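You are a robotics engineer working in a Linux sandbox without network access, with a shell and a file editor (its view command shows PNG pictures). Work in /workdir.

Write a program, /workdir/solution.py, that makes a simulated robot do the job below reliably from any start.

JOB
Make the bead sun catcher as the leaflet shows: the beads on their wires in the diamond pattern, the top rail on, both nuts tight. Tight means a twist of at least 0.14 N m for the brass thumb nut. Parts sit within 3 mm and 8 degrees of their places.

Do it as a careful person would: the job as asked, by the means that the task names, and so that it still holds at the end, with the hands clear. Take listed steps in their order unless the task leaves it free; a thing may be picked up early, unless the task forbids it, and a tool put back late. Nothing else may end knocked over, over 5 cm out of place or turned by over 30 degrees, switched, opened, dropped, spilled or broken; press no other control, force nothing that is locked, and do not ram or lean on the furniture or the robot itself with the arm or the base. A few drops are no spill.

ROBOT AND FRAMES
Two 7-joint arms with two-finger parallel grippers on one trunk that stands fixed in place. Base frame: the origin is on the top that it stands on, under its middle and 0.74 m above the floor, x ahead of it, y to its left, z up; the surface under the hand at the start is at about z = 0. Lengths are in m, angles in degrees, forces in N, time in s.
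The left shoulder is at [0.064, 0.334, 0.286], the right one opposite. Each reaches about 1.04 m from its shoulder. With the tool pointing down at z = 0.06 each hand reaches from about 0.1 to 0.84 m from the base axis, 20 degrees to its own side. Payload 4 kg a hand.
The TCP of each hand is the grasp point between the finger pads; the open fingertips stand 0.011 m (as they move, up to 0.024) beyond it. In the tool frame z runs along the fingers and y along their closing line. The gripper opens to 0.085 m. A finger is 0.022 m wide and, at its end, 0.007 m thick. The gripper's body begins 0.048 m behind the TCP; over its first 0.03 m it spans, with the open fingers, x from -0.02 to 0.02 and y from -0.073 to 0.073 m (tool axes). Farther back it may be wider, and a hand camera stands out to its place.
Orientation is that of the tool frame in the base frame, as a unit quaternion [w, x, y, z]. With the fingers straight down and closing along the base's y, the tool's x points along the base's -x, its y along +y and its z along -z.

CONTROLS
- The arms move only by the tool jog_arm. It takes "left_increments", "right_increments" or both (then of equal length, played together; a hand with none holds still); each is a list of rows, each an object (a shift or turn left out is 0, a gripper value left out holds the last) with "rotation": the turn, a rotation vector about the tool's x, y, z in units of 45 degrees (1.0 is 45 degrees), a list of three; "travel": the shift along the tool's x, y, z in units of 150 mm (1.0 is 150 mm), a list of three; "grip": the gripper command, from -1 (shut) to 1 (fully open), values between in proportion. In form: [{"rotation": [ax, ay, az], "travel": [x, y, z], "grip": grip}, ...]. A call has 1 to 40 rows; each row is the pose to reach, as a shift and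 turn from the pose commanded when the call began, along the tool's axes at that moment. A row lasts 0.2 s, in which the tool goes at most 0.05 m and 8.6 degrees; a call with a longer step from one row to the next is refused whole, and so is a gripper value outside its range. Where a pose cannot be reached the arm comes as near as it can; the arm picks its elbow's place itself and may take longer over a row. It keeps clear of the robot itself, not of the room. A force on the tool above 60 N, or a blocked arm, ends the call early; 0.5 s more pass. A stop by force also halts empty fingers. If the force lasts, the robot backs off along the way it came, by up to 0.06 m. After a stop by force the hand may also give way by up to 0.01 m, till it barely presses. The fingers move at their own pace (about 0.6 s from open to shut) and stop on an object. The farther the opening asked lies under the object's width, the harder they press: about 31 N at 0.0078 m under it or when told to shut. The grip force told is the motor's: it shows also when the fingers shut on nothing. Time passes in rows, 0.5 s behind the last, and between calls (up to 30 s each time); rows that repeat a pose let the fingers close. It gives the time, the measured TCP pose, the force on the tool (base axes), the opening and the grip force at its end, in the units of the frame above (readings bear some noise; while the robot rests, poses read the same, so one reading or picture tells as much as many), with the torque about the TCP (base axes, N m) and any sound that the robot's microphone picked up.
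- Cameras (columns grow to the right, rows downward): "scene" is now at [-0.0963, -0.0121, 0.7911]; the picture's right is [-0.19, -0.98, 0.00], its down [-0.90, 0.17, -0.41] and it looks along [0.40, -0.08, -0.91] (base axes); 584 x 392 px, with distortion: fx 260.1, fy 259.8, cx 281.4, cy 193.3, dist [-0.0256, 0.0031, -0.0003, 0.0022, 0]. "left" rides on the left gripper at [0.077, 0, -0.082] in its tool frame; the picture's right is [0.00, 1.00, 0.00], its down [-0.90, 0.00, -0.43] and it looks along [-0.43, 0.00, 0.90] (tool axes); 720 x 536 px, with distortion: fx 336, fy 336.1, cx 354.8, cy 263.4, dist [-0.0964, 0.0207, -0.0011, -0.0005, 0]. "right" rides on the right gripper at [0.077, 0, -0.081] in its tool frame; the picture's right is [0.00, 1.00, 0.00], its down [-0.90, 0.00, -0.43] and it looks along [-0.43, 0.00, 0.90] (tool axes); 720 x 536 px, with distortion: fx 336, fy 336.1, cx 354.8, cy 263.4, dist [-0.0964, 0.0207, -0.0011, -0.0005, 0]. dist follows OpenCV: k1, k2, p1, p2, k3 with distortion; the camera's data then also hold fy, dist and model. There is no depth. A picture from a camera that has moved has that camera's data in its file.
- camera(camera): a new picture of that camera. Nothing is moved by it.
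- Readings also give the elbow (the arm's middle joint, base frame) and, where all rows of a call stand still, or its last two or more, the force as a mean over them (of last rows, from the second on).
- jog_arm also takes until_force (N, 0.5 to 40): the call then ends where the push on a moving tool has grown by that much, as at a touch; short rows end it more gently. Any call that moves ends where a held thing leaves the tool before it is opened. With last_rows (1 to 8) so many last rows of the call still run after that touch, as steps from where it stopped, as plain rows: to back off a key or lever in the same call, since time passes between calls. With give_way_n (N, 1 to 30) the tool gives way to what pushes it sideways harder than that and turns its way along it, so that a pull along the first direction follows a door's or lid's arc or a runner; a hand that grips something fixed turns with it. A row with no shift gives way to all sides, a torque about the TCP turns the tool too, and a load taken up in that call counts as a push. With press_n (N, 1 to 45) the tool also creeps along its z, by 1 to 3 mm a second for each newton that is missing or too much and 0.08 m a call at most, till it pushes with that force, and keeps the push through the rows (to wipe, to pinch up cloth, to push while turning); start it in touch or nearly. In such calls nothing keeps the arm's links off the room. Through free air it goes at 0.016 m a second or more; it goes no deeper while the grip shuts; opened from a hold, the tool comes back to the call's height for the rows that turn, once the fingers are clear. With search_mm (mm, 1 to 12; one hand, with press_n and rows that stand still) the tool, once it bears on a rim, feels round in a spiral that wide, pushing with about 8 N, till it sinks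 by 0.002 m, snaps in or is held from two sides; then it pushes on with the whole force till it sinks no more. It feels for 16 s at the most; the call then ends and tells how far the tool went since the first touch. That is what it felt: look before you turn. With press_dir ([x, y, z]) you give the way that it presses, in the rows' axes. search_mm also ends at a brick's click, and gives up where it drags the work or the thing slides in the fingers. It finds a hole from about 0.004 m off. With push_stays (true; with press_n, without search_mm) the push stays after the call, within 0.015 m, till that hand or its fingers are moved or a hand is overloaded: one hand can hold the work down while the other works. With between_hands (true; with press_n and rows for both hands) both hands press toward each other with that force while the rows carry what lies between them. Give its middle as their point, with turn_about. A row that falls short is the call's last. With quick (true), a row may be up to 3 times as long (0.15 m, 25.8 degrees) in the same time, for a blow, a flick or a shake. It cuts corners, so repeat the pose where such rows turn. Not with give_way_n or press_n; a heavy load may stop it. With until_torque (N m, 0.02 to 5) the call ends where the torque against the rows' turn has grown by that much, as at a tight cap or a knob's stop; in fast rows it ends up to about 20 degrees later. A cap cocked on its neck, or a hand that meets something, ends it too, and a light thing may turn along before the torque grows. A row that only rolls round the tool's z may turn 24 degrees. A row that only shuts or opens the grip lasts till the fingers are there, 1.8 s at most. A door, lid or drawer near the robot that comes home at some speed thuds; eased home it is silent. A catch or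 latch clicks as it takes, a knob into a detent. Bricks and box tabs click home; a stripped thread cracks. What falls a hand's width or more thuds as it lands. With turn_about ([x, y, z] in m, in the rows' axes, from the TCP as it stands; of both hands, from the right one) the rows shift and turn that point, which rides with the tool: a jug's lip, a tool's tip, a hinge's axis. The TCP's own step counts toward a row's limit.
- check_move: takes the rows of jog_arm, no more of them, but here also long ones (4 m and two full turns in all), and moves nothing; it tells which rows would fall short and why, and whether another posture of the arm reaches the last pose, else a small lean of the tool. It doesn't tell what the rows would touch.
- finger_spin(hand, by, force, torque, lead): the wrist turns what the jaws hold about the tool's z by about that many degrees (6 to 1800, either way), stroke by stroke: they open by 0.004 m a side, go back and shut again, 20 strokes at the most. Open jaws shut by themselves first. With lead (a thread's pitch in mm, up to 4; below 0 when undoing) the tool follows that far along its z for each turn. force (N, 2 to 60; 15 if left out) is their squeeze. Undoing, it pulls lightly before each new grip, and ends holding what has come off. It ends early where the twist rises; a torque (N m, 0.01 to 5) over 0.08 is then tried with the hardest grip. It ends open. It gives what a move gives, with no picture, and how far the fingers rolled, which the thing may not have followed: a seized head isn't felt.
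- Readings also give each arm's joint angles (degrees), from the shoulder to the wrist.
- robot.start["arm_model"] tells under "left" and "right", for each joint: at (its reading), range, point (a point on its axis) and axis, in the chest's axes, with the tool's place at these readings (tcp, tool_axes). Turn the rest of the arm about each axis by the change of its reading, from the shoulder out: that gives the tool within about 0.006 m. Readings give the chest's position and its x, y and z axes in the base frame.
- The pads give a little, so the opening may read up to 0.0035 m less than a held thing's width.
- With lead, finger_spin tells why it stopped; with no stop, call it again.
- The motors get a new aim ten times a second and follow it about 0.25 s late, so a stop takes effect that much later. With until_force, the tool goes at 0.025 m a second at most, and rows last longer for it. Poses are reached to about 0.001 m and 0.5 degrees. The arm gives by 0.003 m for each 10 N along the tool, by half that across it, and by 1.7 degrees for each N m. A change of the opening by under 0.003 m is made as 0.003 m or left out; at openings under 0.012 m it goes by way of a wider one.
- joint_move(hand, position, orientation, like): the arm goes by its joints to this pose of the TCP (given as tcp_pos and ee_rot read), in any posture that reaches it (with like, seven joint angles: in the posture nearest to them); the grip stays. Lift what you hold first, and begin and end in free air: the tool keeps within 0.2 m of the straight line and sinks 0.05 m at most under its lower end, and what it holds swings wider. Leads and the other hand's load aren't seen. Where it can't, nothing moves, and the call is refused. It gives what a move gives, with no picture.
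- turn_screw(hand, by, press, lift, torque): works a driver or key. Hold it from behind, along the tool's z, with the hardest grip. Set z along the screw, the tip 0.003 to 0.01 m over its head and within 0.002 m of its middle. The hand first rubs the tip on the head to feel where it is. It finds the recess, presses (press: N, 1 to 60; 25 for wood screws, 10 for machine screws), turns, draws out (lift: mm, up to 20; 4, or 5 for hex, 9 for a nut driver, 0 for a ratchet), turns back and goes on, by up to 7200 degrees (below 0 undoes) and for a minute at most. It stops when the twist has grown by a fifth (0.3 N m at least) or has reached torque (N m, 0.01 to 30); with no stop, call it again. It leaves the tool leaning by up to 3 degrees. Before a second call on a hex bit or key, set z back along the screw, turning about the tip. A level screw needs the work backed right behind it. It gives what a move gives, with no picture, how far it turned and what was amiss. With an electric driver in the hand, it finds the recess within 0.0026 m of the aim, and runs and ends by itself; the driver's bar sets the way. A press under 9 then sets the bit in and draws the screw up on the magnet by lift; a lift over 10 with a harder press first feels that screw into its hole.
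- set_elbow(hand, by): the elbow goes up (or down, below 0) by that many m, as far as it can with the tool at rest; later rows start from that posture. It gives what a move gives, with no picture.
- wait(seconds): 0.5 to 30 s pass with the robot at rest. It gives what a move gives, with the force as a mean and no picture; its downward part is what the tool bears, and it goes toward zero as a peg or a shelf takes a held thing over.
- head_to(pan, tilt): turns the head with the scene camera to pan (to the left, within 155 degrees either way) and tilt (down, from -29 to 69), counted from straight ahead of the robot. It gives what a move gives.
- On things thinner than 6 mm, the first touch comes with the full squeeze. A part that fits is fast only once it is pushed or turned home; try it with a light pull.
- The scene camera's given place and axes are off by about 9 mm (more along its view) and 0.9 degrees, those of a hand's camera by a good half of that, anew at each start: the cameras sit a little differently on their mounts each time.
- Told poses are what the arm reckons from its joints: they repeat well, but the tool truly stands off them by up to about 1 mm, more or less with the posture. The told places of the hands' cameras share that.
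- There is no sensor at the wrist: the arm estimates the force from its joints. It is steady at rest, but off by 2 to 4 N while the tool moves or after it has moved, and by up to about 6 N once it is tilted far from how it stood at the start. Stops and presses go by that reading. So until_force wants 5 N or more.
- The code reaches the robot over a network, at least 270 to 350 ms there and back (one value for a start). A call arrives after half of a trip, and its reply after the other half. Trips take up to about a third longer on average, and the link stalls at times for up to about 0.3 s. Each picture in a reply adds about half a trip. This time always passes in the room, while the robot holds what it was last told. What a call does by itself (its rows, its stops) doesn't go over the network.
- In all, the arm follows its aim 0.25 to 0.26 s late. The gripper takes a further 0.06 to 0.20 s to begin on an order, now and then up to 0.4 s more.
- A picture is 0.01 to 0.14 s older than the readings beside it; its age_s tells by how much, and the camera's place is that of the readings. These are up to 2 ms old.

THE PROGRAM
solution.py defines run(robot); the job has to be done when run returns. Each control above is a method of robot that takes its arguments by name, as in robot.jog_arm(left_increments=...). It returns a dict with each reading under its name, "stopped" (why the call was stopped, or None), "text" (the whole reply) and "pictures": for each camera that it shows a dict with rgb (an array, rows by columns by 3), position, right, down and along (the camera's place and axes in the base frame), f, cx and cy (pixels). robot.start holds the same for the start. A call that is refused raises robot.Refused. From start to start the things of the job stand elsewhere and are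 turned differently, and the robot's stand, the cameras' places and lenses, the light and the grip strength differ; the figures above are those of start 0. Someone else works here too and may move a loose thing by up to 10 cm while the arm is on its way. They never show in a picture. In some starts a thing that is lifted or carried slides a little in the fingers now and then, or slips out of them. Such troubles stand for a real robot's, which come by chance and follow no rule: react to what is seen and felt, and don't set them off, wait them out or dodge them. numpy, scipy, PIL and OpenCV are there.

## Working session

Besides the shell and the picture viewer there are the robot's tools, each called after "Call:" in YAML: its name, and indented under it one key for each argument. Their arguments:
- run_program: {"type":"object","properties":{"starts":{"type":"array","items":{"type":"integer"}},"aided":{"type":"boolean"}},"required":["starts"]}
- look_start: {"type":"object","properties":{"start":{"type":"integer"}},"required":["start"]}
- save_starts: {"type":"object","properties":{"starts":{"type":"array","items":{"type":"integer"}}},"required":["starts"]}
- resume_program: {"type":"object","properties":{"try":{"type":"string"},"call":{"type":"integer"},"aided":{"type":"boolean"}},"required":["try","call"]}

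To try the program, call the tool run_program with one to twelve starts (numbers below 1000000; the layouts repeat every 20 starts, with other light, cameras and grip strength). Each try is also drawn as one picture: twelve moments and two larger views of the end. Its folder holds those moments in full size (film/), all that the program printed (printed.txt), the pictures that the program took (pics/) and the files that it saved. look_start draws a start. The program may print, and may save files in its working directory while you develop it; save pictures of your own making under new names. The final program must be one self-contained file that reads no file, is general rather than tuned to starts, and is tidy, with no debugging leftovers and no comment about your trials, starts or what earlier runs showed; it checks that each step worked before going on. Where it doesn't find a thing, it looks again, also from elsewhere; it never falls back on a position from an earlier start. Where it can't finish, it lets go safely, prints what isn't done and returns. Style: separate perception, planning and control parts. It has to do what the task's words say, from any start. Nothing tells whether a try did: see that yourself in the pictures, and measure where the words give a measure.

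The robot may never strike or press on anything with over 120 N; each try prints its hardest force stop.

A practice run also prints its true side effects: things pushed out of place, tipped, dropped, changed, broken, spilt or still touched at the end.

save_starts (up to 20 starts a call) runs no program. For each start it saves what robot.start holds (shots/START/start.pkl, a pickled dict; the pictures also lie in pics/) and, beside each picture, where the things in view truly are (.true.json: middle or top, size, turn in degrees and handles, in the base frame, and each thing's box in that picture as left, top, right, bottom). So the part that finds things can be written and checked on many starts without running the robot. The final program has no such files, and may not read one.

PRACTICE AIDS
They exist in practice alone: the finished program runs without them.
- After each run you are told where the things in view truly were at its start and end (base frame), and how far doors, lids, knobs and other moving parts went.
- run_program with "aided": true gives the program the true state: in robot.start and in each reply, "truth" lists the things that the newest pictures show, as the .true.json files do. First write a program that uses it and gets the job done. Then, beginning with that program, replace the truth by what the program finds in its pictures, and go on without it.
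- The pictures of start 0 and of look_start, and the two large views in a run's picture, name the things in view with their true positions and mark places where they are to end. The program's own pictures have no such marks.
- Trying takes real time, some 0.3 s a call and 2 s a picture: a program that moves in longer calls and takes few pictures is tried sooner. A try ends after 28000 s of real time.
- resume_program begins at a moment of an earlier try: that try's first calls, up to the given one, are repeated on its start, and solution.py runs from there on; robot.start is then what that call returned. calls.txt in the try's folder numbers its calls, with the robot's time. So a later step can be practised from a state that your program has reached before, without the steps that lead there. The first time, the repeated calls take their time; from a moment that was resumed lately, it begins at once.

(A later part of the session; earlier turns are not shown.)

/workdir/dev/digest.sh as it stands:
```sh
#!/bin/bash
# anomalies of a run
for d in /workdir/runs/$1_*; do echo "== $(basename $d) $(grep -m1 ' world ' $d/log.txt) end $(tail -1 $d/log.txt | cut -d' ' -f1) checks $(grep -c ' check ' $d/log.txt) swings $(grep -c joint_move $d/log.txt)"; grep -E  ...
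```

Call:
run_program:
  starts: [25,29,30,31,32,33,35,36]

```text
start 25: the program ran to its end; ended at 1205 s after 430 calls; force stops 0; side effects: none; picture: runs/017_start25/film.png
truly, at the start (base frame, m): sun catcher base middle [0.372, -0.089, 0.068], turned 89.0 degrees; white resin bead middle [0.193, 0.048, 0.021], turned -122.0 degrees; red resin bead middle [0.287, -0.317, 0.021], turned -90.0 degrees; white resin bead middle [0.47, 0.231, 0.011], turned -72.0 degrees; blue resin bead middle [0.27, 0.073, 0.021], turned -170.0 degrees; white resin bead middle [0.23, -0.442, 0.011], turned 35.0 degrees; red resin bead middle [0.411, 0.237, 0.012], turned -179.0 degrees; yellow resin bead middle [0.501, -0.066, 0.012], turned -86.0 degrees; red resin bead middle [0.425, 0.094, 0.021], turned -94.0 degrees; white resin bead middle [0.461, -0.225, 0.021], turned 8.0 degrees; blue resin bead middle [0.251, 0.026, 0.021], turned 135.0 degrees; white resin bead middle [0.192, -0.279, 0.021], turned 145.0 degrees; red resin bead middle [0.189, 0.239, 0.012], turned -176.0 degrees; white resin bead middle [0.326, -0.246, 0.021], turned 95.0 degrees; blue resin bead middle [0.387, 0.111, 0.021], turned 97.0 degrees; pale top rail middle [0.174, -0.142, 0.014], turned 114.0 degrees
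truly, at the end (base frame, m): sun catcher base middle [0.371, -0.09, 0.068], turned 88.0 degrees; white resin bead middle [0.372, -0.061, 0.045], turned -149.0 degrees; red resin bead middle [0.37, -0.118, 0.067], turned -36.0 degrees; white resin bead middle [0.374, -0.033, 0.067], turned -70.0 degrees; blue resin bead middle [0.369, -0.147, 0.045], turned 155.0 degrees; red resin bead middle [0.372, -0.061, 0.067], turned 150.0 degrees; yellow resin bead middle [0.371, -0.089, 0.067], turned -51.0 degrees; red resin bead middle [0.371, -0.089, 0.045], turned -111.0 degrees; white resin bead middle [0.371, -0.118, 0.045], turned 10.0 degrees; blue resin bead middle [0.373, -0.032, 0.045], turned 97.0 degrees; white resin bead middle [0.372, -0.061, 0.089], turned 175.0 degrees; white resin bead middle [0.369, -0.148, 0.067], turned 114.0 degrees; pale top rail middle [0.372, -0.09, 0.108], turned 88.0 degrees; dark side post middle [0.375, 0.008, 0.068], turned 26.0 degrees; dark side post middle [0.368, -0.188, 0.068], turned -44.0 degrees; brass thumb nut middle [0.375, 0.008, 0.122], turned 77.0 degrees
The sun catcher is made and both nuts are tight.

start 29: the program ran to its end; ended at 1137 s after 383 calls; force stops 0; side effects: none; picture: runs/017_start29/film.png
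truly, at the start (base frame, m): sun catcher base middle [0.35, -0.093, 0.068], turned -90.0 degrees; blue resin bead middle [0.25, -0.091, 0.021], turned 138.0 degrees; white resin bead middle [0.201, 0.064, 0.021], turned 154.0 degrees; red resin bead middle [0.438, -0.424, 0.012], turned -179.0 degrees; white resin bead middle [0.413, 0.239, 0.012], turned 1.0 degrees; blue resin bead middle [0.198, 0.257, 0.011], turned -111.0 degrees; white resin bead middle [0.22, -0.4, 0.021], turned 94.0 degrees; red resin bead middle [0.286, 0.201, 0.021], turned 15.0 degrees; yellow resin bead middle [0.441, -0.115, 0.021], turned 83.0 degrees; red resin bead middle [0.269, 0.01, 0.021], turned -142.0 degrees; white resin bead middle [0.436, -0.22, 0.021], turned -19.0 degrees; blue resin bead middle [0.464, 0.122, 0.021], turned -100.0 degrees; white resin bead middle [0.172, -0.295, 0.011], turned 116.0 degrees; red resin bead middle [0.364, 0.121, 0.021], turned -58.0 degrees; white resin bead middle [0.329, -0.366, 0.021], turned -58.0 degrees; blue resin bead middle [0.196, 0.148, 0.021], turned 129.0 degrees
truly, at the end (base frame, m): sun catcher base middle [0.349, -0.093, 0.068], turned -92.0 degrees; blue resin bead middle [0.347, -0.151, 0.045], turned 100.0 degrees; white resin bead middle [0.349, -0.064, 0.045], turned 117.0 degrees; white resin bead middle [0.35, -0.064, 0.089], turned -178.0 degrees; white resin bead middle [0.351, -0.035, 0.067], turned -169.0 degrees; red resin bead middle [0.35, -0.064, 0.067], turned 19.0 degrees; yellow resin bead middle [0.35, -0.093, 0.067], turned 95.0 degrees; red resin bead middle [0.349, -0.093, 0.045], turned -161.0 degrees; white resin bead middle [0.348, -0.122, 0.045], turned -6.0 degrees; blue resin bead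 middle [0.351, -0.036, 0.045], turned -97.0 degrees; red resin bead middle [0.348, -0.122, 0.067], turned -70.0 degrees; white resin bead middle [0.347, -0.151, 0.067], turned -18.0 degrees; pale top rail middle [0.349, -0.093, 0.108], turned 88.0 degrees; dark side post middle [0.352, 0.006, 0.068], turned -24.0 degrees; dark side post middle [0.346, -0.191, 0.068], turned -60.0 degrees; brass thumb nut middle [0.352, 0.005, 0.122], turned 77.0 degrees
The sun catcher is made and both nuts are tight.

start 30: the program ran to its end; ended at 1101 s after 371 calls; force stops 0; side effects: none; picture: runs/017_start30/film.png
truly, at the start (base frame, m): sun catcher base middle [0.35, 0.107, 0.068], turned -90.0 degrees; blue resin bead middle [0.135, 0.044, 0.011], turned 33.0 degrees; white resin bead middle [0.185, 0.432, 0.011], turned -80.0 degrees; red resin bead middle [0.311, -0.106, 0.021], turned -89.0 degrees; white resin bead middle [0.264, 0.233, 0.021], turned -47.0 degrees; blue resin bead middle [0.408, 0.278, 0.021], turned 149.0 degrees; white resin bead middle [0.249, 0.064, 0.021], turned 129.0 degrees; red resin bead middle [0.353, 0.322, 0.021], turned 138.0 degrees; yellow resin bead middle [0.424, -0.077, 0.021], turned -153.0 degrees; red resin bead middle [0.196, 0.172, 0.021], turned -70.0 degrees; white resin bead middle [0.37, -0.191, 0.021], turned -155.0 degrees; blue resin bead middle [0.279, 0.177, 0.021], turned -10.0 degrees; white resin bead middle [0.233, 0.012, 0.021], turned 127.0 degrees; red resin bead middle [0.148, 0.315, 0.011], turned 103.0 degrees; white resin bead middle [0.45, -0.22, 0.012], turned 55.0 degrees; blue resin bead middle [0.468, 0.259, 0.021], turned -9.0 degrees
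truly, at the end (base frame, m): sun catcher base middle [0.345, 0.112, 0.068], turned -94.0 degrees; blue resin bead middle [0.341, 0.054, 0.089], turned 96.0 degrees; white resin bead middle [0.35, 0.17, 0.067], turned -82.0 degrees; red resin bead middle [0.343, 0.084, 0.067], turned -83.0 degrees; white resin bead middle [0.347, 0.142, 0.045], turned -68.0 degrees; blue resin bead middle [0.35, 0.17, 0.045], turned 121.0 degrees; white resin bead middle [0.343, 0.083, 0.089], turned 107.0 degrees; red resin bead middle [0.345, 0.111, 0.045], turned 107.0 degrees; yellow resin bead middle [0.345, 0.113, 0.067], turned -135.0 degrees; red resin bead middle [0.347, 0.142, 0.067], turned -98.0 degrees; white resin bead middle [0.341, 0.055, 0.067], turned -137.0 degrees; blue resin bead middle [0.35, 0.17, 0.089], turned 40.0 degrees; white resin bead middle [0.343, 0.084, 0.045], turned 129.0 degrees; red resin bead middle [0.345, 0.113, 0.089], turned -175.0 degrees; white resin bead middle [0.347, 0.141, 0.089], turned -122.0 degrees; blue resin bead middle [0.341, 0.054, 0.045], turned -37.0 degrees
The sun catcher is made and both nuts are tight.

start 31: the program ran to its end; ended at 1577 s after 722 calls; force stops 0; side effects: none; picture: runs/017_start31/film.png
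truly, at the start (base frame, m): sun catcher base middle [0.35, 0.007, 0.068], turned -90.0 degrees; blue resin bead middle [0.165, -0.279, 0.011], turned 16.0 degrees; white resin bead middle [0.246, 0.232, 0.021], turned 173.0 degrees; red resin bead middle [0.332, -0.316, 0.011], turned 98.0 degrees; white resin bead middle [0.405, 0.235, 0.021], turned 67.0 degrees; blue resin bead middle [0.283, 0.092, 0.021], turned -98.0 degrees; white resin bead middle [0.156, -0.173, 0.011], turned -131.0 degrees; red resin bead middle [0.484, 0.181, 0.011], turned -178.0 degrees; yellow resin bead middle [0.339, -0.253, 0.021], turned 170.0 degrees; red resin bead middle [0.196, 0.09, 0.021], turned 42.0 degrees; white resin bead middle [0.458, -0.062, 0.021], turned -11.0 degrees; blue resin bead middle [0.287, 0.197, 0.021], turned -78.0 degrees; white resin bead middle [0.237, -0.16, 0.021], turned 160.0 degrees; red resin bead middle [0.339, 0.184, 0.021], turned -123.0 degrees; white resin bead middle [0.39, -0.349, 0.011], turned -118.0 degrees; blue resin bead middle [0.447, 0.308, 0.021], turned 74.0 degrees
truly, at the end (base frame, m): sun catcher base middle [0.341, 0.002, 0.068], turned -94.0 degrees; red resin bead middle [0.342, 0.03, 0.067], turned 95.0 degrees; white resin bead middle [0.338, -0.027, 0.045], turned 44.0 degrees; yellow resin bead middle [0.341, 0.001, 0.067], turned 180.0 degrees; red resin bead middle [0.338, -0.027, 0.067], turned -7.0 degrees; white resin bead middle [0.342, 0.031, 0.045], turned -21.0 degrees; blue resin bead middle [0.345, 0.059, 0.045], turned -105.0 degrees; white resin bead middle [0.345, 0.059, 0.067], turned 161.0 degrees; red resin bead middle [0.341, 0.002, 0.045], turned -113.0 degrees; white resin bead middle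 [0.336, -0.056, 0.067], turned -86.0 degrees; blue resin bead middle [0.336, -0.055, 0.045], turned 36.0 degrees; pale top rail middle [0.34, 0.001, 0.108], turned -94.0 degrees; dark side post middle [0.348, 0.099, 0.068], turned 97.0 degrees; dark side post middle [0.333, -0.096, 0.068], turned -6.0 degrees; brass thumb nut middle [0.415, 0.26, 0.019], turned -78.0 degrees; brass thumb nut middle [0.333, -0.096, 0.122], turned 130.0 degrees
Not done: nut 1 is not on; nut 2 is not on.

start 32: the program ran to its end; ended at 1071 s after 379 calls; force stops 0; side effects: none; picture: runs/017_start32/film.png
truly, at the start (base frame, m): sun catcher base middle [0.35, 0.057, 0.068], turned -90.0 degrees; blue resin bead middle [0.214, -0.266, 0.011], turned 89.0 degrees; white resin bead middle [0.287, 0.18, 0.021], turned 18.0 degrees; red resin bead middle [0.356, -0.294, 0.011], turned 43.0 degrees; white resin bead middle [0.476, 0.381, 0.011], turned -15.0 degrees; blue resin bead middle [0.484, 0.323, 0.011], turned -56.0 degrees; white resin bead middle [0.165, -0.299, 0.011], turned 109.0 degrees; red resin bead middle [0.287, 0.268, 0.021], turned -85.0 degrees; yellow resin bead middle [0.347, -0.162, 0.021], turned -143.0 degrees; red resin bead middle [0.219, 0.189, 0.021], turned -166.0 degrees; white resin bead middle [0.429, -0.126, 0.021], turned -151.0 degrees; blue resin bead middle [0.274, 0.227, 0.021], turned 175.0 degrees; white resin bead middle [0.217, -0.099, 0.021], turned -4.0 degrees; red resin bead middle [0.202, 0.268, 0.021], turned -25.0 degrees; white resin bead middle [0.291, -0.242, 0.021], turned -78.0 degrees; blue resin bead middle [0.514, 0.212, 0.011], turned -99.0 degrees
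truly, at the end (base frame, m): sun catcher base middle [0.352, 0.059, 0.068], turned -91.0 degrees; blue resin bead middle [0.352, 0.117, 0.089], turned 103.0 degrees; white resin bead middle [0.353, 0.03, 0.089], turned -59.0 degrees; red resin bead middle [0.353, 0.088, 0.067], turned 58.0 degrees; white resin bead middle [0.352, 0.002, 0.067], turned -106.0 degrees; blue resin bead middle [0.352, 0.001, 0.089], turned -102.0 degrees; white resin bead middle [0.352, 0.088, 0.089], turned 72.0 degrees; red resin bead middle [0.353, 0.058, 0.045], turned -88.0 degrees; yellow resin bead middle [0.353, 0.058, 0.067], turned -134.0 degrees; red resin bead middle [0.352, 0.029, 0.067], turned 167.0 degrees; white resin bead middle [0.353, 0.089, 0.045], turned -149.0 degrees; blue resin bead middle [0.353, 0.116, 0.045], turned 170.0 degrees; white resin bead middle [0.353, 0.03, 0.045], turned 13.0 degrees; red resin bead middle [0.352, 0.059, 0.089], turned -66.0 degrees; white resin bead middle [0.353, 0.116, 0.067], turned -65.0 degrees; blue resin bead middle [0.352, 0.0, 0.045], turned -49.0 degrees
The sun catcher is made and both nuts are tight.

start 33: the program ran to its end; ended at 1076 s after 374 calls; force stops 0; side effects: none; picture: runs/017_start33/film.png
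truly, at the start (base frame, m): sun catcher base middle [0.424, 0.034, 0.068], turned 81.0 degrees; blue resin bead middle [0.217, -0.371, 0.011], turned -103.0 degrees; white resin bead middle [0.458, 0.224, 0.021], turned 129.0 degrees; red resin bead middle [0.288, -0.221, 0.021], turned -89.0 degrees; white resin bead middle [0.438, 0.329, 0.011], turned -74.0 degrees; blue resin bead middle [0.265, 0.24, 0.021], turned 106.0 degrees; white resin bead middle [0.278, -0.036, 0.021], turned -40.0 degrees; red resin bead middle [0.178, 0.324, 0.012], turned 162.0 degrees; yellow resin bead middle [0.351, -0.118, 0.021], turned 93.0 degrees; red resin bead middle [0.221, 0.176, 0.021], turned 111.0 degrees; white resin bead middle [0.333, -0.065, 0.021], turned -91.0 degrees; blue resin bead middle [0.255, 0.299, 0.021], turned -38.0 degrees; white resin bead middle [0.141, -0.147, 0.011], turned -128.0 degrees; red resin bead middle [0.38, 0.297, 0.021], turned -160.0 degrees; white resin bead middle [0.346, -0.351, 0.011], turned -57.0 degrees; blue resin bead middle [0.196, 0.224, 0.021], turned 71.0 degrees
truly, at the end (base frame, m): sun catcher base middle [0.423, 0.034, 0.068], turned 80.0 degrees; white resin bead middle [0.418, 0.005, 0.045], turned 114.0 degrees; red resin bead middle [0.428, 0.063, 0.067], turned -96.0 degrees; white resin bead middle [0.428, 0.063, 0.089], turned -99.0 degrees; blue resin bead middle [0.413, -0.024, 0.045], turned 169.0 degrees; white resin bead middle [0.414, -0.023, 0.067], turned -16.0 degrees; red resin bead middle [0.422, 0.033, 0.089], turned 136.0 degrees; yellow resin bead middle [0.423, 0.033, 0.067], turned 105.0 degrees; red resin bead middle [0.418, 0.004, 0.067], turned 85.0 degrees; white resin bead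 middle [0.428, 0.062, 0.045], turned -64.0 degrees; blue resin bead middle [0.433, 0.09, 0.045], turned -81.0 degrees; red resin bead middle [0.423, 0.033, 0.045], turned -166.0 degrees; white resin bead middle [0.432, 0.09, 0.067], turned -41.0 degrees; pale top rail middle [0.423, 0.033, 0.108], turned -100.0 degrees; dark side post middle [0.406, -0.062, 0.068], turned 115.0 degrees; dark side post middle [0.439, 0.13, 0.068], turned 32.0 degrees
The sun catcher is made and both nuts are tight.

start 35: the program ran to its end; ended at 2110 s after 1914 calls; force stops 0; side effects: none; picture: runs/017_start35/film.png
truly, at the start (base frame, m): sun catcher base middle [0.35, 0.107, 0.068], turned -90.0 degrees; blue resin bead middle [0.281, 0.158, 0.021], turned -71.0 degrees; white resin bead middle [0.213, 0.387, 0.021], turned -156.0 degrees; red resin bead middle [0.359, -0.227, 0.012], turned -169.0 degrees; white resin bead middle [0.423, 0.274, 0.021], turned 68.0 degrees; blue resin bead middle [0.287, 0.229, 0.021], turned 92.0 degrees; white resin bead middle [0.145, 0.051, 0.011], turned 9.0 degrees; red resin bead middle [0.291, 0.323, 0.021], turned 11.0 degrees; yellow resin bead middle [0.376, -0.138, 0.021], turned -179.0 degrees; red resin bead middle [0.139, 0.165, 0.011], turned -9.0 degrees; white resin bead middle [0.453, 0.075, 0.021], turned 120.0 degrees; blue resin bead middle [0.31, 0.27, 0.021], turned 110.0 degrees; white resin bead middle [0.166, -0.217, 0.011], turned -90.0 degrees; red resin bead middle [0.438, 0.4, 0.021], turned -13.0 degrees; white resin bead middle [0.312, -0.115, 0.021], turned -97.0 degrees; blue resin bead middle [0.511, 0.306, 0.012], turned -49.0 degrees
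truly, at the end (base frame, m): sun catcher base middle [0.353, 0.11, 0.068], turned -93.0 degrees; blue resin bead middle [0.35, 0.053, 0.045], turned -43.0 degrees; white resin bead middle [0.355, 0.138, 0.089], turned 176.0 degrees; red resin bead middle [0.352, 0.11, 0.089], turned -151.0 degrees; white resin bead middle [0.352, 0.081, 0.045], turned 30.0 degrees; blue resin bead middle [0.35, 0.052, 0.089], turned 31.0 degrees; white resin bead middle [0.35, 0.053, 0.067], turned 46.0 degrees; red resin bead middle [0.352, 0.08, 0.067], turned -45.0 degrees; yellow resin bead middle [0.353, 0.109, 0.067], turned -171.0 degrees; red resin bead middle [0.355, 0.138, 0.067], turned -5.0 degrees; white resin bead middle [0.355, 0.138, 0.045], turned 84.0 degrees; blue resin bead middle [0.357, 0.167, 0.045], turned 106.0 degrees; white resin bead middle [0.351, 0.08, 0.089], turned -89.0 degrees; red resin bead middle [0.352, 0.11, 0.045], turned -82.0 degrees; white resin bead middle [0.356, 0.167, 0.067], turned -81.0 degrees; blue resin bead middle [0.356, 0.167, 0.089], turned -112.0 degrees
The sun catcher is made and both nuts are tight.

start 36: the program ran to its end; ended at 1117 s after 397 calls; force stops 0; side effects: none; picture: runs/017_start36/film.png
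truly, at the start (base frame, m): sun catcher base middle [0.35, 0.057, 0.068], turned -90.0 degrees; blue resin bead middle [0.168, -0.181, 0.011], turned -49.0 degrees; white resin bead middle [0.17, 0.164, 0.011], turned 165.0 degrees; red resin bead middle [0.452, -0.273, 0.011], turned -14.0 degrees; white resin bead middle [0.236, 0.406, 0.011], turned 15.0 degrees; blue resin bead middle [0.369, 0.26, 0.021], turned -30.0 degrees; white resin bead middle [0.143, -0.246, 0.011], turned 47.0 degrees; red resin bead middle [0.286, 0.144, 0.021], turned -26.0 degrees; yellow resin bead middle [0.452, -0.061, 0.021], turned -70.0 degrees; red resin bead middle [0.3, 0.344, 0.021], turned 135.0 degrees; white resin bead middle [0.399, -0.155, 0.021], turned -111.0 degrees; blue resin bead middle [0.452, 0.202, 0.021], turned 10.0 degrees; white resin bead middle [0.202, -0.286, 0.011], turned -97.0 degrees; red resin bead middle [0.365, 0.208, 0.021], turned 141.0 degrees; white resin bead middle [0.287, -0.223, 0.021], turned -90.0 degrees; blue resin bead middle [0.165, 0.307, 0.012], turned 112.0 degrees
truly, at the end (base frame, m): sun catcher base middle [0.352, 0.061, 0.068], turned -93.0 degrees; white resin bead middle [0.354, 0.119, 0.067], turned 97.0 degrees; white resin bead middle [0.349, 0.004, 0.067], turned -78.0 degrees; blue resin bead middle [0.355, 0.118, 0.045], turned -53.0 degrees; red resin bead middle [0.353, 0.089, 0.067], turned 26.0 degrees; yellow resin bead middle [0.352, 0.061, 0.067], turned -69.0 degrees; red resin bead middle [0.351, 0.032, 0.067], turned 89.0 degrees; white resin bead middle [0.351, 0.033, 0.045], turned -114.0 degrees; blue resin bead middle [0.349, 0.004, 0.045], turned -14.0 degrees; red resin bead middle [0.352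, 0.06, 0.045], turned 135.0 degrees; white resin bead middle [0.353, 0.089, 0.045], turned -89.0 degrees; pale top rail middle [0.352, 0.061, 0.108], turned -93.0 degrees; dark side post middle [0.356, 0.159, 0.068], turned 90.0 degrees; dark side post middle [0.347, -0.037, 0.068], turned -75.0 degrees; brass thumb nut middle [0.347, -0.037, 0.122], turned -11.0 degrees; brass thumb nut middle [0.357, 0.159, 0.122], turned 79.0 degrees
The sun catcher is made and both nuts are tight.
```

```bash
cd /workdir; dev/digest.sh 017 170 | cut -c1-175 | head -150
```

```text
== 017_start25 37 world [0.3721 -0.0891 0.0343] 0.4839 (17 2 2 1) end 1204 checks 0 swings 3
221 PICK FAILED 0.0008
222 new white bead [0.3443 -0.3267 0.0210] [0.0000 -0.0000 1.0000] 0.6793
616 held None
622   #319 jog_arm r 11 {'until_force': 6} [0.3584 0.0093 0.1402]  F (-1 1 1) op 0.0215 37 : touch
644 NOT SEATED spacer 2
644 new spacer [0.4848 0.0275 0.0066] [-0.9863 0.1227 0.1106] 0.6063
654 new spacer [0.4844 0.0263 0.0179] [-0.9703 0.1056 0.2177] 0.4836
672 base [-0.5677 -0.5937 -0.1360] -0.1537 0.3801 False
676 REPLAN [148.6 55.1 0.0000] True
755   #390 jog_arm r 7 {'until_force': 6} [0.3705 -0.1891 0.1476]  F (0 0 1) op 0.0218 38 : touch
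== 017_start29 43 world [0.3500 -0.0933 0.0344] 0.4921 (17 2 2 1) end 1137 checks 0 swings 2
223 new white bead [0.2864 -0.3058 0.0210] [0.0000 -0.0000 1.0000] 0.7297
607 base [0.7306 -0.8633 0.1591] -0.4424 0.5839 False
== 017_start30 35 world [0.3496 0.1072 0.0345] 0.5449 (17 2 2 1) end 1101 checks 0 swings 2
349   #175 jog_arm l 9 {'until_force': 6} [0.3494 0.1731 0.0903]  F (1 2 2) op 0.0231 25 : touch
== 017_start31 34 world [0.3497 0.0074 0.0342] 0.5128 (17 2 2 1) end 1577 checks 0 swings 10
608   #313 jog_arm r 7 {'until_force': 6} [0.3516 -0.0920 0.1480]  F (2 0 0) op 0.0215 24 : touch
902 base [-6.0 3.9 -0.1232] -0.2585 0.2197 False
910 base [-3.8 2.8 0.0630] -3.3 0.8096 False
916 NOT SEATED nut 1
922 new spacer [0.3500 0.1246 0.0249] [0.8472 0.2646 0.4607] 0.4953
965 spun False None
968 spun False None
971 spun False None
974 spun False None
983 base [0.0891 -2.9 0.1432] 0.1480 0.6240 False
983 base [0.0458 -0.2251 -0.3893] -0.0037 0.6080 False
989 base [0.4031 1.3 -0.0143] 0.0029 0.4805 False
989 base [1.7 -0.2390 -0.3410] -0.1093 0.1375 False
989 NOT SEATED nut 1
1030 base [0.3108 -0.6799 0.2756] 0.2964 0.3388 False
1030 survey (2 0 1 0)
1102   #420 jog_arm l 8 {'until_force': 6} [0.3381 -0.0899 0.1537]  F (1 -2 1) op 0.0215 23 : touch
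1104 REPLAN [-120.0 3.7 0.0000] False
1143   #445 jog_arm l 8 {'until_force': 6} [0.3383 -0.0889 0.1536]  F (3 -2 -1) op 0.0215 23 : touch
1152   #452 jog_arm l 8 {'until_force': 6} [0.3383 -0.0907 0.1537]  F (-1 -2 0) op 0.0215 23 : touch
1160   #459 jog_arm l 8 {'until_force': 6} [0.3388 -0.0882 0.1537]  F (-1 -1 0) op 0.0215 23 : touch
1169   #466 jog_arm l 8 {'until_force': 6} [0.3385 -0.0920 0.1537]  F (0 -2 1) op 0.0215 23 : touch
1178   #473 jog_arm l 8 {'until_force': 6} [0.3393 -0.0911 0.1538]  F (-1 0 2) op 0.0215 23 : touch
1188   #480 jog_arm l 9 {'until_force': 6} [0.3387 -0.0894 0.1536]  F (2 1 2) op 0.0215 22 : touch
1196   #487 jog_arm l 8 {'until_force': 6} [0.3390 -0.0871 0.1536]  F (0 -2 2) op 0.0215 23 : touch
1205   #494 jog_arm l 9 {'until_force': 6} [0.3385 -0.0936 0.1536]  F (1 -2 1) op 0.0215 22 : touch
1207 PUT BACK [0.3381 -0.0902 0.1702]
1253 survey (2 0 1 0)
1291   #541 jog_arm l 8 {'until_force': 6} [0.3406 -0.0890 0.1529]  F (0 -1 1) op 0.0215 22 : touch
1300   #548 jog_arm l 8 {'until_force': 6} [0.3399 -0.0885 0.1522]  F (-1 -1 0) op 0.0215 22 : touch
1308   #555 jog_arm l 8 {'until_force': 6} [0.3403 -0.0912 0.1522]  F (0 -2 0) op 0.0215 23 : touch
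1311 PUT BACK [0.3383 -0.0901 0.1697]
1361 survey (2 0 1 0)
1400   #606 jog_arm l 8 {'until_force': 6} [0.3360 -0.0931 0.1535]  F (-1 -1 1) op 0.0215 23 : touch
1409   #613 jog_arm l 9 {'until_force': 6} [0.3363 -0.0934 0.1536]  F (0 -3 2) op 0.0215 23 : touch
1418   #620 jog_arm l 9 {'until_force': 6} [0.3365 -0.0907 0.1534]  F (0 -1 -1) op 0.0215 23 : touch
1426   #627 jog_arm l 9 {'until_force': 6} [0.3364 -0.0950 0.1536]  F (-2 0 2) op 0.0215 23 : touch
1435   #634 jog_arm l 9 {'until_force': 6} [0.3383 -0.0938 0.1551]  F (0 1 2) op 0.0215 23 : touch
1444   #641 jog_arm l 9 {'until_force': 6} [0.3369 -0.0945 0.1535]  F (0 1 2) op 0.0215 23 : touch
1453   #648 jog_arm l 9 {'until_force': 6} [0.3367 -0.0925 0.1535]  F (-2 -2 2) op 0.0215 23 : touch
1462   #655 jog_arm l 9 {'until_force': 6} [0.3363 -0.0977 0.1536]  F (1 1 1) op 0.0215 23 : touch
1465 PUT BACK [0.3353 -0.0938 0.1691]
1510 survey (2 0 1 0)
1546   #702 jog_arm l 7 {'until_force': 6} [0.3387 -0.0941 0.1528]  F (1 0 -1) op 0.0215 23 : touch
1554   #709 jog_arm l 8 {'until_force': 6} [0.3373 -0.0943 0.1525]  F (1 -2 -2) op 0.0215 23 : touch
1557 PUT BACK [0.3364 -0.0948 0.1697]
== 017_start32 32 world [0.3497 0.0568 0.0343] 0.4268 (17 2 2 1) end 1071 checks 0 swings 2
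493   #263 jog_arm l 11 {'until_force': 6} [0.3515 -0.0431 0.1959]  F (1 0 1) op 0.0218 29 : touch
526 REPLAN [-90.0 26.1 0.0000] False
859   #364 jog_arm l 7 {'until_force': 6} [0.3513 0.1532 0.1480]  F (-2 1 2) op 0.0215 29 : touch
== 017_start33 34 world [0.4247 0.0341 0.0340] 0.5851 (17 2 2 1) end 1076 checks 0 swings 2
225 PICK FAILED 0.0013
227 new white bead [0.2831 -0.1242 0.0210] [0.0000 0.0000 1.0000] 0.7616
568 base [1.5 -1.1 0.2023] -0.3947 0.5444 False
== 017_start35 36 world [0.3487 0.1076 0.0343] 0.5421 (17 2 2 1) end 2110 checks 1243 swings 8
84 PICK FAILED 0.0007
86 new blue bead [0.2815 0.1021 0.0210] [-0.0000 -0.0000 1.0000] 0.5207
412 EASE True
418   #234 jog_arm l 3  [0.1658 -0.2154 0.1785]  F (-1 0 -1) op 0.0238 22  left hand out of reach, approached as far as the arm can: row 2 (row 2: the arm would meet the 
418 EASE True
419   #235 jog_arm l 1  [0.1657 -0.2154 0.1781]  F (-1 0 -1) op 0.0238 22  left hand out of reach, approached as far as the arm can: row 1 (row 1: the arm would meet the 
424   #246 jog_arm l 3  [0.1657 -0.2154 0.1781]  F (-1 1 -1) op 0.0238 21  left hand out of reach, approached as far as the arm can: row 1 (row 1: the arm would meet the 
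424 EASE True
425   #247 jog_arm l 1  [0.1657 -0.2154 0.1782]  F (-1 1 -1) op 0.0238 22  left hand out of reach, approached as far as the arm can: row 1 (row 1: the arm would meet the 
425 REPLAN [-105.0 -0.1596 0.0000] True
431   #260 jog_arm l 3  [0.1657 -0.2154 0.1782]  F (-1 1 -1) op 0.0238 22  left hand out of reach, approached as far as the arm can: row 1 (row 1: the arm would meet the 
431 EASE True
432   #261 jog_arm l 1  [0.1657 -0.2154 0.1782]  F (-1 1 -1) op 0.0238 22  left hand out of reach, approached as far as the arm can: row 1 (row 1: the arm would meet the 
437   #272 jog_arm l 3  [0.1657 -0.2154 0.1782]  F (-1 1 -1) op 0.0238 22  left hand out of reach, approached as far as the arm can: row 1 (row 1: the arm would meet the 
437 EASE True
438   #273 jog_arm l 1  [0.1657 -0.2154 0.1781]  F (-1 1 -1) op 0.0238 22  left hand out of reach, approached as far as the arm can: row 1 (row 1: the arm would meet the 
443   #284 jog_arm l 3  [0.1657 -0.2154 0.1782]  F (-1 1 -1) op 0.0238 22  left hand out of reach, approached as far as the arm can: row 1 (row 1: the arm would meet the 
443 EASE True
444   #285 jog_arm l 1  [0.1657 -0.2154 0.1782]  F (-1 1 -1) op 0.0238 22  left hand out of reach, approached as far as the arm can: row 1 (row 1: the arm would meet the 
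444 REPLAN [75.0 -0.1596 0.0000] True
451   #300 jog_arm l 3  [0.1657 -0.2154 0.1781]  F (-1 1 -1) op 0.0238 22  left hand out of reach, approached as far as the arm can: row 1 (row 1: the arm would meet the 
451 EASE True
452   #301 jog_arm l 1  [0.1657 -0.2154 0.1781]  F (-1 1 -1) op 0.0238 22  left hand out of reach, approached as far as the arm can: row 1 (row 1: the arm would meet the 
457   #312 jog_arm l 3  [0.1657 -0.2154 0.1782]  F (-1 1 -1) op 0.0238 22  left hand out of reach, approached as far as the arm can: row 1 (row 1: the arm would meet the 
457 EASE True
458   #313 jog_arm l 1  [0.1657 -0.2154 0.1782]  F (-1 1 -1) op 0.0238 22  left hand out of reach, approached as far as the arm can: row 1 (row 1: the arm would meet the 
463   #324 jog_arm l 3  [0.1657 -0.2154 0.1782]  F (-1 1 -1) op 0.0238 22  left hand out of reach, approached as far as the arm can: row 1 (row 1: the arm would meet the 
463 EASE True
464   #325 jog_arm l 1  [0.1657 -0.2154 0.1782]  F (-1 1 -1) op 0.0238 22  left hand out of reach, approached as far as the arm can: row 1 (row 1: the arm would meet the 
464 REPLAN [105.0 -0.1596 -0.0000] True
470   #340 jog_arm l 3  [0.1657 -0.2154 0.1781]  F (-1 1 -1) op 0.0238 22  left hand out of reach, approached as far as the arm can: row 1 (row 1: the arm would meet the 
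470 EASE True
472   #341 jog_arm l 1  [0.1657 -0.2154 0.1782]  F (-1 1 -1) op 0.0238 22  left hand out of reach, approached as far as the arm can: row 1 (row 1: the arm would meet the 
477   #352 jog_arm l 3  [0.1657 -0.2154 0.1781]  F (-1 1 -1) op 0.0238 22  left hand out of reach, approached as far as the arm can: row 1 (row 1: the arm would meet the 
477 EASE True
478   #353 jog_arm l 1  [0.1657 -0.2154 0.1782]  F (-1 1 -1) op 0.0238 21  left hand out of reach, approached as far as the arm can: row 1 (row 1: the arm would meet the 
483   #364 jog_arm l 3  [0.1657 -0.2154 0.1781]  F (-1 1 -1) op 0.0238 22  left hand out of reach, approached as far as the arm can: row 1 (row 1: the arm would meet the 
483 EASE True
484   #365 jog_arm l 1  [0.1657 -0.2154 0.1782]  F (-1 0 -1) op 0.0238 21  left hand out of reach, approached as far as the arm can: row 1 (row 1: the arm would meet the 
484 REPLAN [-90.0 -0.1596 -0.0000] False
490   #378 jog_arm l 3  [0.1657 -0.2154 0.1781]  F (-1 1 -1) op 0.0238 22  left hand out of reach, approached as far as the arm can: row 1 (row 1: the arm would meet the 
490 EASE True
491   #379 jog_arm l 1  [0.1657 -0.2154 0.1782]  F (-1 1 -1) op 0.0238 22  left hand out of reach, approached as far as the arm can: row 1 (row 1: the arm would meet the 
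496   #390 jog_arm l 3  [0.1657 -0.2154 0.1781]  F (-1 1 -1) op 0.0238 22  left hand out of reach, approached as far as the arm can: row 1 (row 1: the arm would meet the 
496 EASE True
497   #391 jog_arm l 1  [0.1657 -0.2154 0.1782]  F (-1 1 -1) op 0.0238 22  left hand out of reach, approached as far as the arm can: row 1 (row 1: the arm would meet the 
502   #402 jog_arm l 3  [0.1657 -0.2154 0.1782]  F (-1 1 -1) op 0.0238 22  left hand out of reach, approached as far as the arm can: row 1 (row 1: the arm would meet the 
502 EASE True
503   #403 jog_arm l 1  [0.1657 -0.2154 0.1782]  F (-1 1 -1) op 0.0238 22  left hand out of reach, approached as far as the arm can: row 1 (row 1: the arm would meet the 
503 REPLAN [-60.0 -0.1596 0.0000] False
510   #418 jog_arm l 3  [0.1657 -0.2154 0.1782]  F (-1 1 -1) op 0.0238 22  left hand out of reach, approached as far as the arm can: row 1 (row 1: the arm would meet the 
510 EASE True
512   #419 jog_arm l 1  [0.1657 -0.2154 0.1781]  F (-1 1 -1) op 0.0238 22  left hand out of reach, approached as far as the arm can: row 1 (row 1: the arm would meet the 
517   #430 jog_arm l 3  [0.1657 -0.2154 0.1781]  F (-1 1 -1) op 0.0238 22  left hand out of reach, approached as far as the arm can: row 1 (row 1: the arm would meet the 
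517 EASE True
518   #431 jog_arm l 1  [0.1657 -0.2154 0.1781]  F (-1 1 -1) op 0.0238 22  left hand out of reach, approached as far as the arm can: row 1 (row 1: the arm would meet the 
523   #442 jog_arm l 3  [0.1657 -0.2154 0.1782]  F (-1 1 -1) op 0.0238 22  left hand out of reach, approached as far as the arm can: row 1 (row 1: the arm would meet the 
523 EASE True
524   #443 jog_arm l 1  [0.1657 -0.2154 0.1782]  F (-1 1 -1) op 0.0238 22  left hand out of reach, approached as far as the arm can: row 1 (row 1: the arm would meet the 
524 REPLAN [-30.0 -0.1596 0.0000] False
531   #458 jog_arm l 3  [0.1657 -0.2154 0.1781]  F (-1 1 -1) op 0.0238 22  left hand out of reach, approached as far as the arm can: row 1 (row 1: the arm would meet the 
531 EASE True
532   #459 jog_arm l 1  [0.1657 -0.2154 0.1781]  F (-1 1 -1) op 0.0238 21  left hand out of reach, approached as far as the arm can: row 1 (row 1: the arm would meet the 
537   #470 jog_arm l 3  [0.1657 -0.2154 0.1782]  F (-1 1 -1) op 0.0238 22  left hand out of reach, approached as far as the arm can: row 1 (row 1: the arm would meet the 
537 EASE True
538   #471 jog_arm l 1  [0.1657 -0.2154 0.1781]  F (-1 1 -1) op 0.0238 22  left hand out of reach, approached as far as the arm can: row 1 (row 1: the arm would meet the 
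543   #482 jog_arm l 3  [0.1657 -0.2154 0.1782]  F (-1 1 -1) op 0.0238 22  left hand out of reach, approached as far as the arm can: row 1 (row 1: the arm would meet the 
543 EASE True
544   #483 jog_arm l 1  [0.1657 -0.2154 0.1781]  F (-1 1 -1) op 0.0238 22  left hand out of reach, approached as far as the arm can: row 1 (row 1: the arm would meet the 
544 REPLAN [0.0000 -0.1596 0.0000] False
551   #498 jog_arm l 3  [0.1657 -0.2154 0.1782]  F (-1 1 -1) op 0.0238 22  left hand out of reach, approached as far as the arm can: row 1 (row 1: the arm would meet the 
551 EASE True
552   #499 jog_arm l 1  [0.1657 -0.2154 0.1782]  F (-1 1 -1) op 0.0238 22  left hand out of reach, approached as far as the arm can: row 1 (row 1: the arm would meet the 
557   #510 jog_arm l 3  [0.1657 -0.2154 0.1782]  F (-1 1 -1) op 0.0238 22  left hand out of reach, approached as far as the arm can: row 1 (row 1: the arm would meet the 
557 EASE True
558   #511 jog_arm l 1  [0.1657 -0.2154 0.1781]  F (-1 1 -1) op 0.0238 22  left hand out of reach, approached as far as the arm can: row 1 (row 1: the arm would meet the 
563   #522 jog_arm l 3  [0.1657 -0.2154 0.1782]  F (-1 1 -1) op 0.0238 22  left hand out of reach, approached as far as the arm can: row 1 (row 1: the arm would meet the 
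563 EASE True
```

```bash
cd /workdir && awk '$1>=590 && $1<=1030' runs/017_start31/log.txt | sed -E 's/J \([^)]*\)//' | cut -c1-230
```

```text
590   #302 jog_arm r 17  [0.5055 -0.2499 0.0933]  F (-1 0 -2) op 0.0363 0  
590   #303 camera right rt 709
590 sharpen nut [0.5065 -0.2499 0.0080] nut [0.5070 -0.2500 0.0080] [-0.0000 -0.0002 1.0000] 0.6520 (2.0 1.0)
593   #304 jog_arm r 3  [0.5077 -0.2493 0.0680]  F (-1 0 0) op 0.0363 0  
596   #305 jog_arm r 2 {'until_force': 8} [0.5069 -0.2503 0.0283]  F (0 -1 0) op 0.0363 0  
597   #306 jog_arm r 1  [0.5072 -0.2498 0.0286]  F (-1 -1 0) op 0.0215 23  
599   #307 jog_arm r 5  [0.5075 -0.2506 0.0938]  F (-1 0 -2) op 0.0215 23  
603   #309 jog_arm r 12  [0.3487 -0.0918 0.1693]  F (1 0 -1) op 0.0215 23  
603   #310 camera right rt 726
603 held ([0.9349 -0.0747 -1.7] 3.9 0.6360)
603 slid 0.7406 0.7406 [-3.7 -2.3]
603 base [-0.1765 -0.4642 -0.3082] 0.0044 0.7990 True
605   #311 jog_arm r 2  [0.3500 -0.0911 0.1571]  F (0 1 1) op 0.0215 23  
606   #312 jog_arm r 2  [0.3500 -0.0921 0.1570]  F (0 1 0) op 0.0215 22  
608   #313 jog_arm r 7 {'until_force': 6} [0.3516 -0.0920 0.1480]  F (2 0 0) op 0.0215 24 stopped in row 7 (right hand): the force on the tool changed by as much as was asked; the commanded pose now lies on the row's line, as far 
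608 lowered 0.0050 0.0010
672   #314 finger_spin r 0 {'by': 1080, 'torque': 0.07, 'lead': 1.25} [0.3516 -0.0923 0.1445]  F (-1 0 0) op 0.0337 0  fingers rolled: 1030.0 | strokes: 6
672   #315 camera right rt 935
672 slid 0.8483 0.8483 [-4.3 -1.7]
672 base [0.5036 -0.6046 -0.0479] 0.7848 0.7921 True
672 nut [-0.0779 0.0854 3.1] 0.5008 [0.4981 0.1031 19.3]
674   #316 jog_arm r 2  [0.3508 -0.0922 0.1428]  F (1 -2 -1) op 0.0337 0  
674 spun False 0.0031
734   #317 finger_spin r 0 {'by': 1080, 'torque': 0.07, 'lead': 1.25} [0.3478 -0.0935 0.1409]  F (-1 1 0) op 0.0323 0  fingers rolled: 750.0 | strokes: 5
734   #318 camera right rt 1075
734 slid 0.7672 0.7672 [-5.4 -2.3]
734 base [-0.8867 -1.3 0.0135] -1.0 0.7993 True
734 nut [-0.0752 0.1995 1.3] 0.5374 [-0.8724 0.1000 17.5]
737   #319 jog_arm r 2  [0.3483 -0.0925 0.1427]  F (-2 0 -2) op 0.0323 0  
737 spun False 0.0013
785   #320 finger_spin r 0 {'by': 1080, 'torque': 0.07, 'lead': 1.25} [0.3481 -0.0930 0.1406]  F (0 -1 -2) op 0.0323 0 the twist at the wrist rose to the torque asked for fingers rolled: 373.0 | strokes: 5 | stopped: the twist at 
785   #321 camera right rt 1200
785 slid 0.8087 0.8087 [3.4 -3.2]
785 base [-0.8045 0.8537 0.0282] -0.2587 0.8442 True
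785 nut [0.1663 -0.1223 0.6707] 0.5379 [-0.6212 0.1590 17.8]
788   #322 jog_arm r 2  [0.3478 -0.0930 0.1423]  F (0 0 -2) op 0.0323 0  
788 spun True 0.0007
812   #323 finger_spin r 0 {'by': 200, 'torque': 0.17, 'force': 60} [0.3451 -0.0915 0.1410]  F (0 0 0) op 0.0327 0  fingers rolled: 200.0 | strokes: 3
857   #324 finger_spin r 0 {'by': 200, 'torque': 0.17, 'force': 60} [0.3435 -0.0928 0.1410]  F (0 0 0) op 0.0337 0  fingers rolled: 200.0 | strokes: 4
901   #325 finger_spin r 0 {'by': 200, 'torque': 0.17, 'force': 60} [0.3395 -0.0947 0.1410]  F (1 0 -2) op 0.0323 0  fingers rolled: 200.0 | strokes: 5
902   #326 jog_arm r 3  [0.3397 -0.0942 0.1711]  F (1 0 0) op 0.0323 0  
902   #327 camera right rt 1461
902 base [-6.0 3.9 -0.1232] -0.2585 0.2197 False
910   #329 jog_arm r 27  [0.3477 -0.0932 0.1897]  F (0 -1 -1) op 0.0505 0  
910   #330 camera right rt 1468
910 slid 0.5905 0.4835 [-2.8 -46.0]
910 base [-3.8 2.8 0.0630] -3.3 0.8096 False
910 slid 0.5278 0.4976 [2.3 35.2]
910 base [-0.1157 -1.6 -0.5662] -0.0109 0.6152 True
910 seat nut 1 [0.0053 0.0223 -0.3399] 0.0310 (0.0000 1.0)
916   #332 jog_arm r 17  [0.3348 -0.1346 0.1898]  F (1 1 2) op 0.0505 0  
916   #333 camera right rt 1474
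916 base [0.0510 3.2 -0.1771] -0.0133 0.4682 True
916 seat nut 1 [0.1722 -0.2656 5.3] 0.0762 (0.0000 1.0)
916 NOT SEATED nut 1
916 MOVE nut 1 right [0.1904 0.2106 0.0180] [30.0 0.0000 0.0000] [-3.9 0.0000 0.0000] True 1.1
922   #335 jog_arm r 15  [0.1914 0.2109 0.1019]  F (1 -2 0) op 0.0363 0  
922   #336 camera right rt 1481
922 sharpen nut [0.1904 0.2106 0.0180] nut [0.1906 0.2099 0.0179] [-0.0004 -0.0003 1.0000] 0.5433 (1.7 1.0)
922 new spacer [0.3500 0.1246 0.0249] [0.8472 0.2646 0.4607] 0.4953
925   #337 jog_arm r 2  [0.1913 0.2098 0.0784]  F (-1 -1 2) op 0.0363 0  
928   #338 jog_arm r 2 {'until_force': 8} [0.1898 0.2091 0.0386]  F (0 -1 1) op 0.0363 0  
929   #339 jog_arm r 1  [0.1901 0.2104 0.0396]  F (1 -1 2) op 0.0221 23  
931   #340 jog_arm r 5  [0.1910 0.2094 0.1025]  F (0 -1 -2) op 0.0221 23  
935   #342 jog_arm r 15  [0.3328 -0.1322 0.1713]  F (0 0 -1) op 0.0221 22  
935   #343 camera right rt 1498
935 held ([1.1 0.0319 -2.2] 3.5 0.6410)
935 slid 0.6012 0.5419 [6.2 37.3]
935 base [0.0121 2.7 0.0229] 0.0079 0.4690 True
937   #344 jog_arm r 2  [0.3331 -0.1294 0.1569]  F (0 0 0) op 0.0221 23  
939   #345 jog_arm r 2  [0.3346 -0.1295 0.1572]  F (0 -1 0) op 0.0221 23  
940   #346 jog_arm r 2  [0.3335 -0.1283 0.1580]  F (0 -1 -1) op 0.0221 22  
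942   #347 jog_arm r 7 {'until_force': 6} [0.3331 -0.1289 0.1472]  F (1 0 0) op 0.0221 23  
942 lowered 0.0062 -0.0002
965   #348 finger_spin r 0 {'by': 1080, 'torque': 0.07, 'lead': 1.25} [0.3335 -0.1296 0.1441]  F (0 0 -3) op 0.0000 19 the grip shut on nothing heard: thud | fingers rolled: 200.0 | strokes: 2 | stopped: the grip shut on nothing
965   #349 camera right rt 1540
965 slid 0.6294 0.5878 [6.0 24.8]
965 base [0.2719 0.4589 -0.0207] -0.0797 0.4326 True
965 nut [0.0000 0.0000 0.0000] 0.0000 [1.2 -1.6 22.1]
965 spun False None
968   #350 finger_spin r 0 {'by': 1080, 'torque': 0.07, 'lead': 1.25} [0.3335 -0.1296 0.1441]  F (0 0 -3) op 0.0000 19 the jaws are shut, and hold nothing fingers rolled: 0.0 | strokes: 0 | stopped: the jaws are shut, and hold not
968   #351 camera right rt 1544
968 slid 0.6267 0.5925 [5.9 23.9]
968 base [0.0804 0.8836 0.0292] 0.0238 0.4398 True
968 nut [0.0033 0.0057 -0.0282] 0.0329 [0.9052 -2.5 22.1]
968 spun False None
971   #352 finger_spin r 0 {'by': 1080, 'torque': 0.07, 'lead': 1.25} [0.3335 -0.1296 0.1441]  F (0 0 -3) op 0.0000 19 the jaws are shut, and hold nothing fingers rolled: 0.0 | strokes: 0 | stopped: the jaws are shut, and hold not
971   #353 camera right rt 1548
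971 slid 0.6275 0.5924 [5.8 23.1]
971 base [0.0728 0.8745 0.0108] -0.0318 0.4292 True
971 nut [0.0042 0.0026 2.7] 0.0311 [0.5694 -3.3 19.3]
971 spun False None
974   #354 finger_spin r 0 {'by': 1080, 'torque': 0.07, 'lead': 1.25} [0.3335 -0.1296 0.1441]  F (0 0 -3) op 0.0000 18 the jaws are shut, and hold nothing fingers rolled: 0.0 | strokes: 0 | stopped: the jaws are shut, and hold not
974   #355 camera right rt 1552
974 slid 0.6318 0.5901 [6.0 25.1]
974 base [-0.1515 -2.0 0.0193] 0.0065 0.4318 True
974 nut [0.0000 0.0000 0.0000] 0.0000 [1.2 -1.4 22.1]
974 spun False None
977   #356 jog_arm r 3  [0.3329 -0.1299 0.1711]  F (1 0 -3) op 0.0000 18  
977   #357 camera right rt 1555
977 slid 0.6316 0.5810 [6.3 35.4]
977 base [-0.3268 -0.3530 -0.0467] 0.0013 0.4565 True
977 seat nut 1 [0.0259 -0.0822 -0.7873] 0.0461 (0.0000 0.8077)
983   #359 jog_arm r 20  [0.3345 -0.1292 0.1901]  F (0 -1 0) op 0.0495 0  
983   #360 camera right rt 1561
983 slid 0.4688 0.4009 [-3.8 -47.7]
983 base [0.0891 -2.9 0.1432] 0.1480 0.6240 False
983 slid 0.4759 0.4015 [-2.4 -42.4]
983 base [0.0458 -0.2251 -0.3893] -0.0037 0.6080 False
989   #362 jog_arm r 17  [0.3355 -0.1290 0.1898]  F (-2 -1 -1) op 0.0495 0  
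989   #363 camera right rt 1568
989 slid 0.6202 0.5340 [5.9 36.1]
989 base [0.4031 1.3 -0.0143] 0.0029 0.4805 False
989 base [1.7 -0.2390 -0.3410] -0.1093 0.1375 False
989 NOT SEATED nut 1
994   #365 jog_arm r 9  [0.4202 -0.2197 0.2996]  F (0 -1 -2) op 0.0495 0  
999   #366 joint_move r 0  [0.4200 -0.2201 0.3002]  F (0 -1 -1) op 0.0495 0  
1003   #368 jog_arm l 10  [0.4194 0.2199 0.2997]  F (0 -3 -1) op 0.0363 0  
1008   #369 joint_move l 0  [0.4196 0.2203 0.2999]  F (-1 -2 -1) op 0.0363 0  
1010   #370 jog_arm l 7  [0.4011 0.3997 0.1899]  F (2 -1 0) op 0.0851 0  
1010   #370 jog_arm r 7  [0.4003 -0.4011 0.1907]  F (0 0 0) op 0.0851 0  
1010   #371 camera left rt 1586
1010   #372 camera right rt 1587
1014   #373 jog_arm l 10  [0.3996 0.2699 0.1901]  F (-1 -2 2) op 0.0851 0  
1014   #373 jog_arm r 10  [0.3999 -0.2696 0.1898]  F (-1 -1 0) op 0.0851 0  
1014   #374 camera left rt 1591
1014   #375 camera right rt 1593
1017   #376 jog_arm l 4  [0.4100 0.1399 0.2002]  F (0 -2 0) op 0.0851 0  
1017   #376 jog_arm r 4  [0.4098 -0.1391 0.2000]  F (0 -1 0) op 0.0851 0  
1017   #377 camera left rt 1596
1017   #378 camera right rt 1598
1020   #379 jog_arm l 5  [0.2697 0.1410 0.1894]  F (0 1 0) op 0.0851 0  
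1020   #379 jog_arm r 5  [0.2702 -0.1410 0.1903]  F (-1 0 -1) op 0.0851 0  
1020   #380 camera left rt 1601
1020   #381 camera right rt 1603
1026   #382 jog_arm l 14  [0.3308 0.2394 0.1902]  F (3 -1 -2) op 0.0851 0  
1026   #382 jog_arm r 14  [0.3306 -0.2398 0.1903]  F (0 -1 -1) op 0.0851 0  
1026   #383 camera left rt 1608
1026   #384 camera right rt 1610
1030   #385 jog_arm l 10  [0.4003 0.2196 0.2002]  F (1 -2 0) op 0.0851 0  
1030   #385 jog_arm r 10  [0.3999 -0.2194 0.1999]  F (-1 -1 1) op 0.0851 0  
1030   #386 camera left rt 1614
1030   #387 camera right rt 1615
1030 base [0.3108 -0.6799 0.2756] 0.2964 0.3388 False
1030 slid 1.1 1.1 [1.3 1.7]
1030 base [0.0042 0.0298 -0.0478] 0.0172 0.5390 True
1030 survey (2 0 1 0)
1030     green bead [0.2871 -0.1607 0.0210] 1.0000 0.5272
1030     orange bead [0.3436 0.2878 0.0210] 1.0000 0.5131
1030     nut [0.3234 -0.1388 0.0210] -0.0209 0.4528
1030 MOVE nut 1 left [0.3234 -0.1388 0.0210] [-125.7 -20.0 0.0000] [-120.0 59.2 0.0000] False 8.2
```

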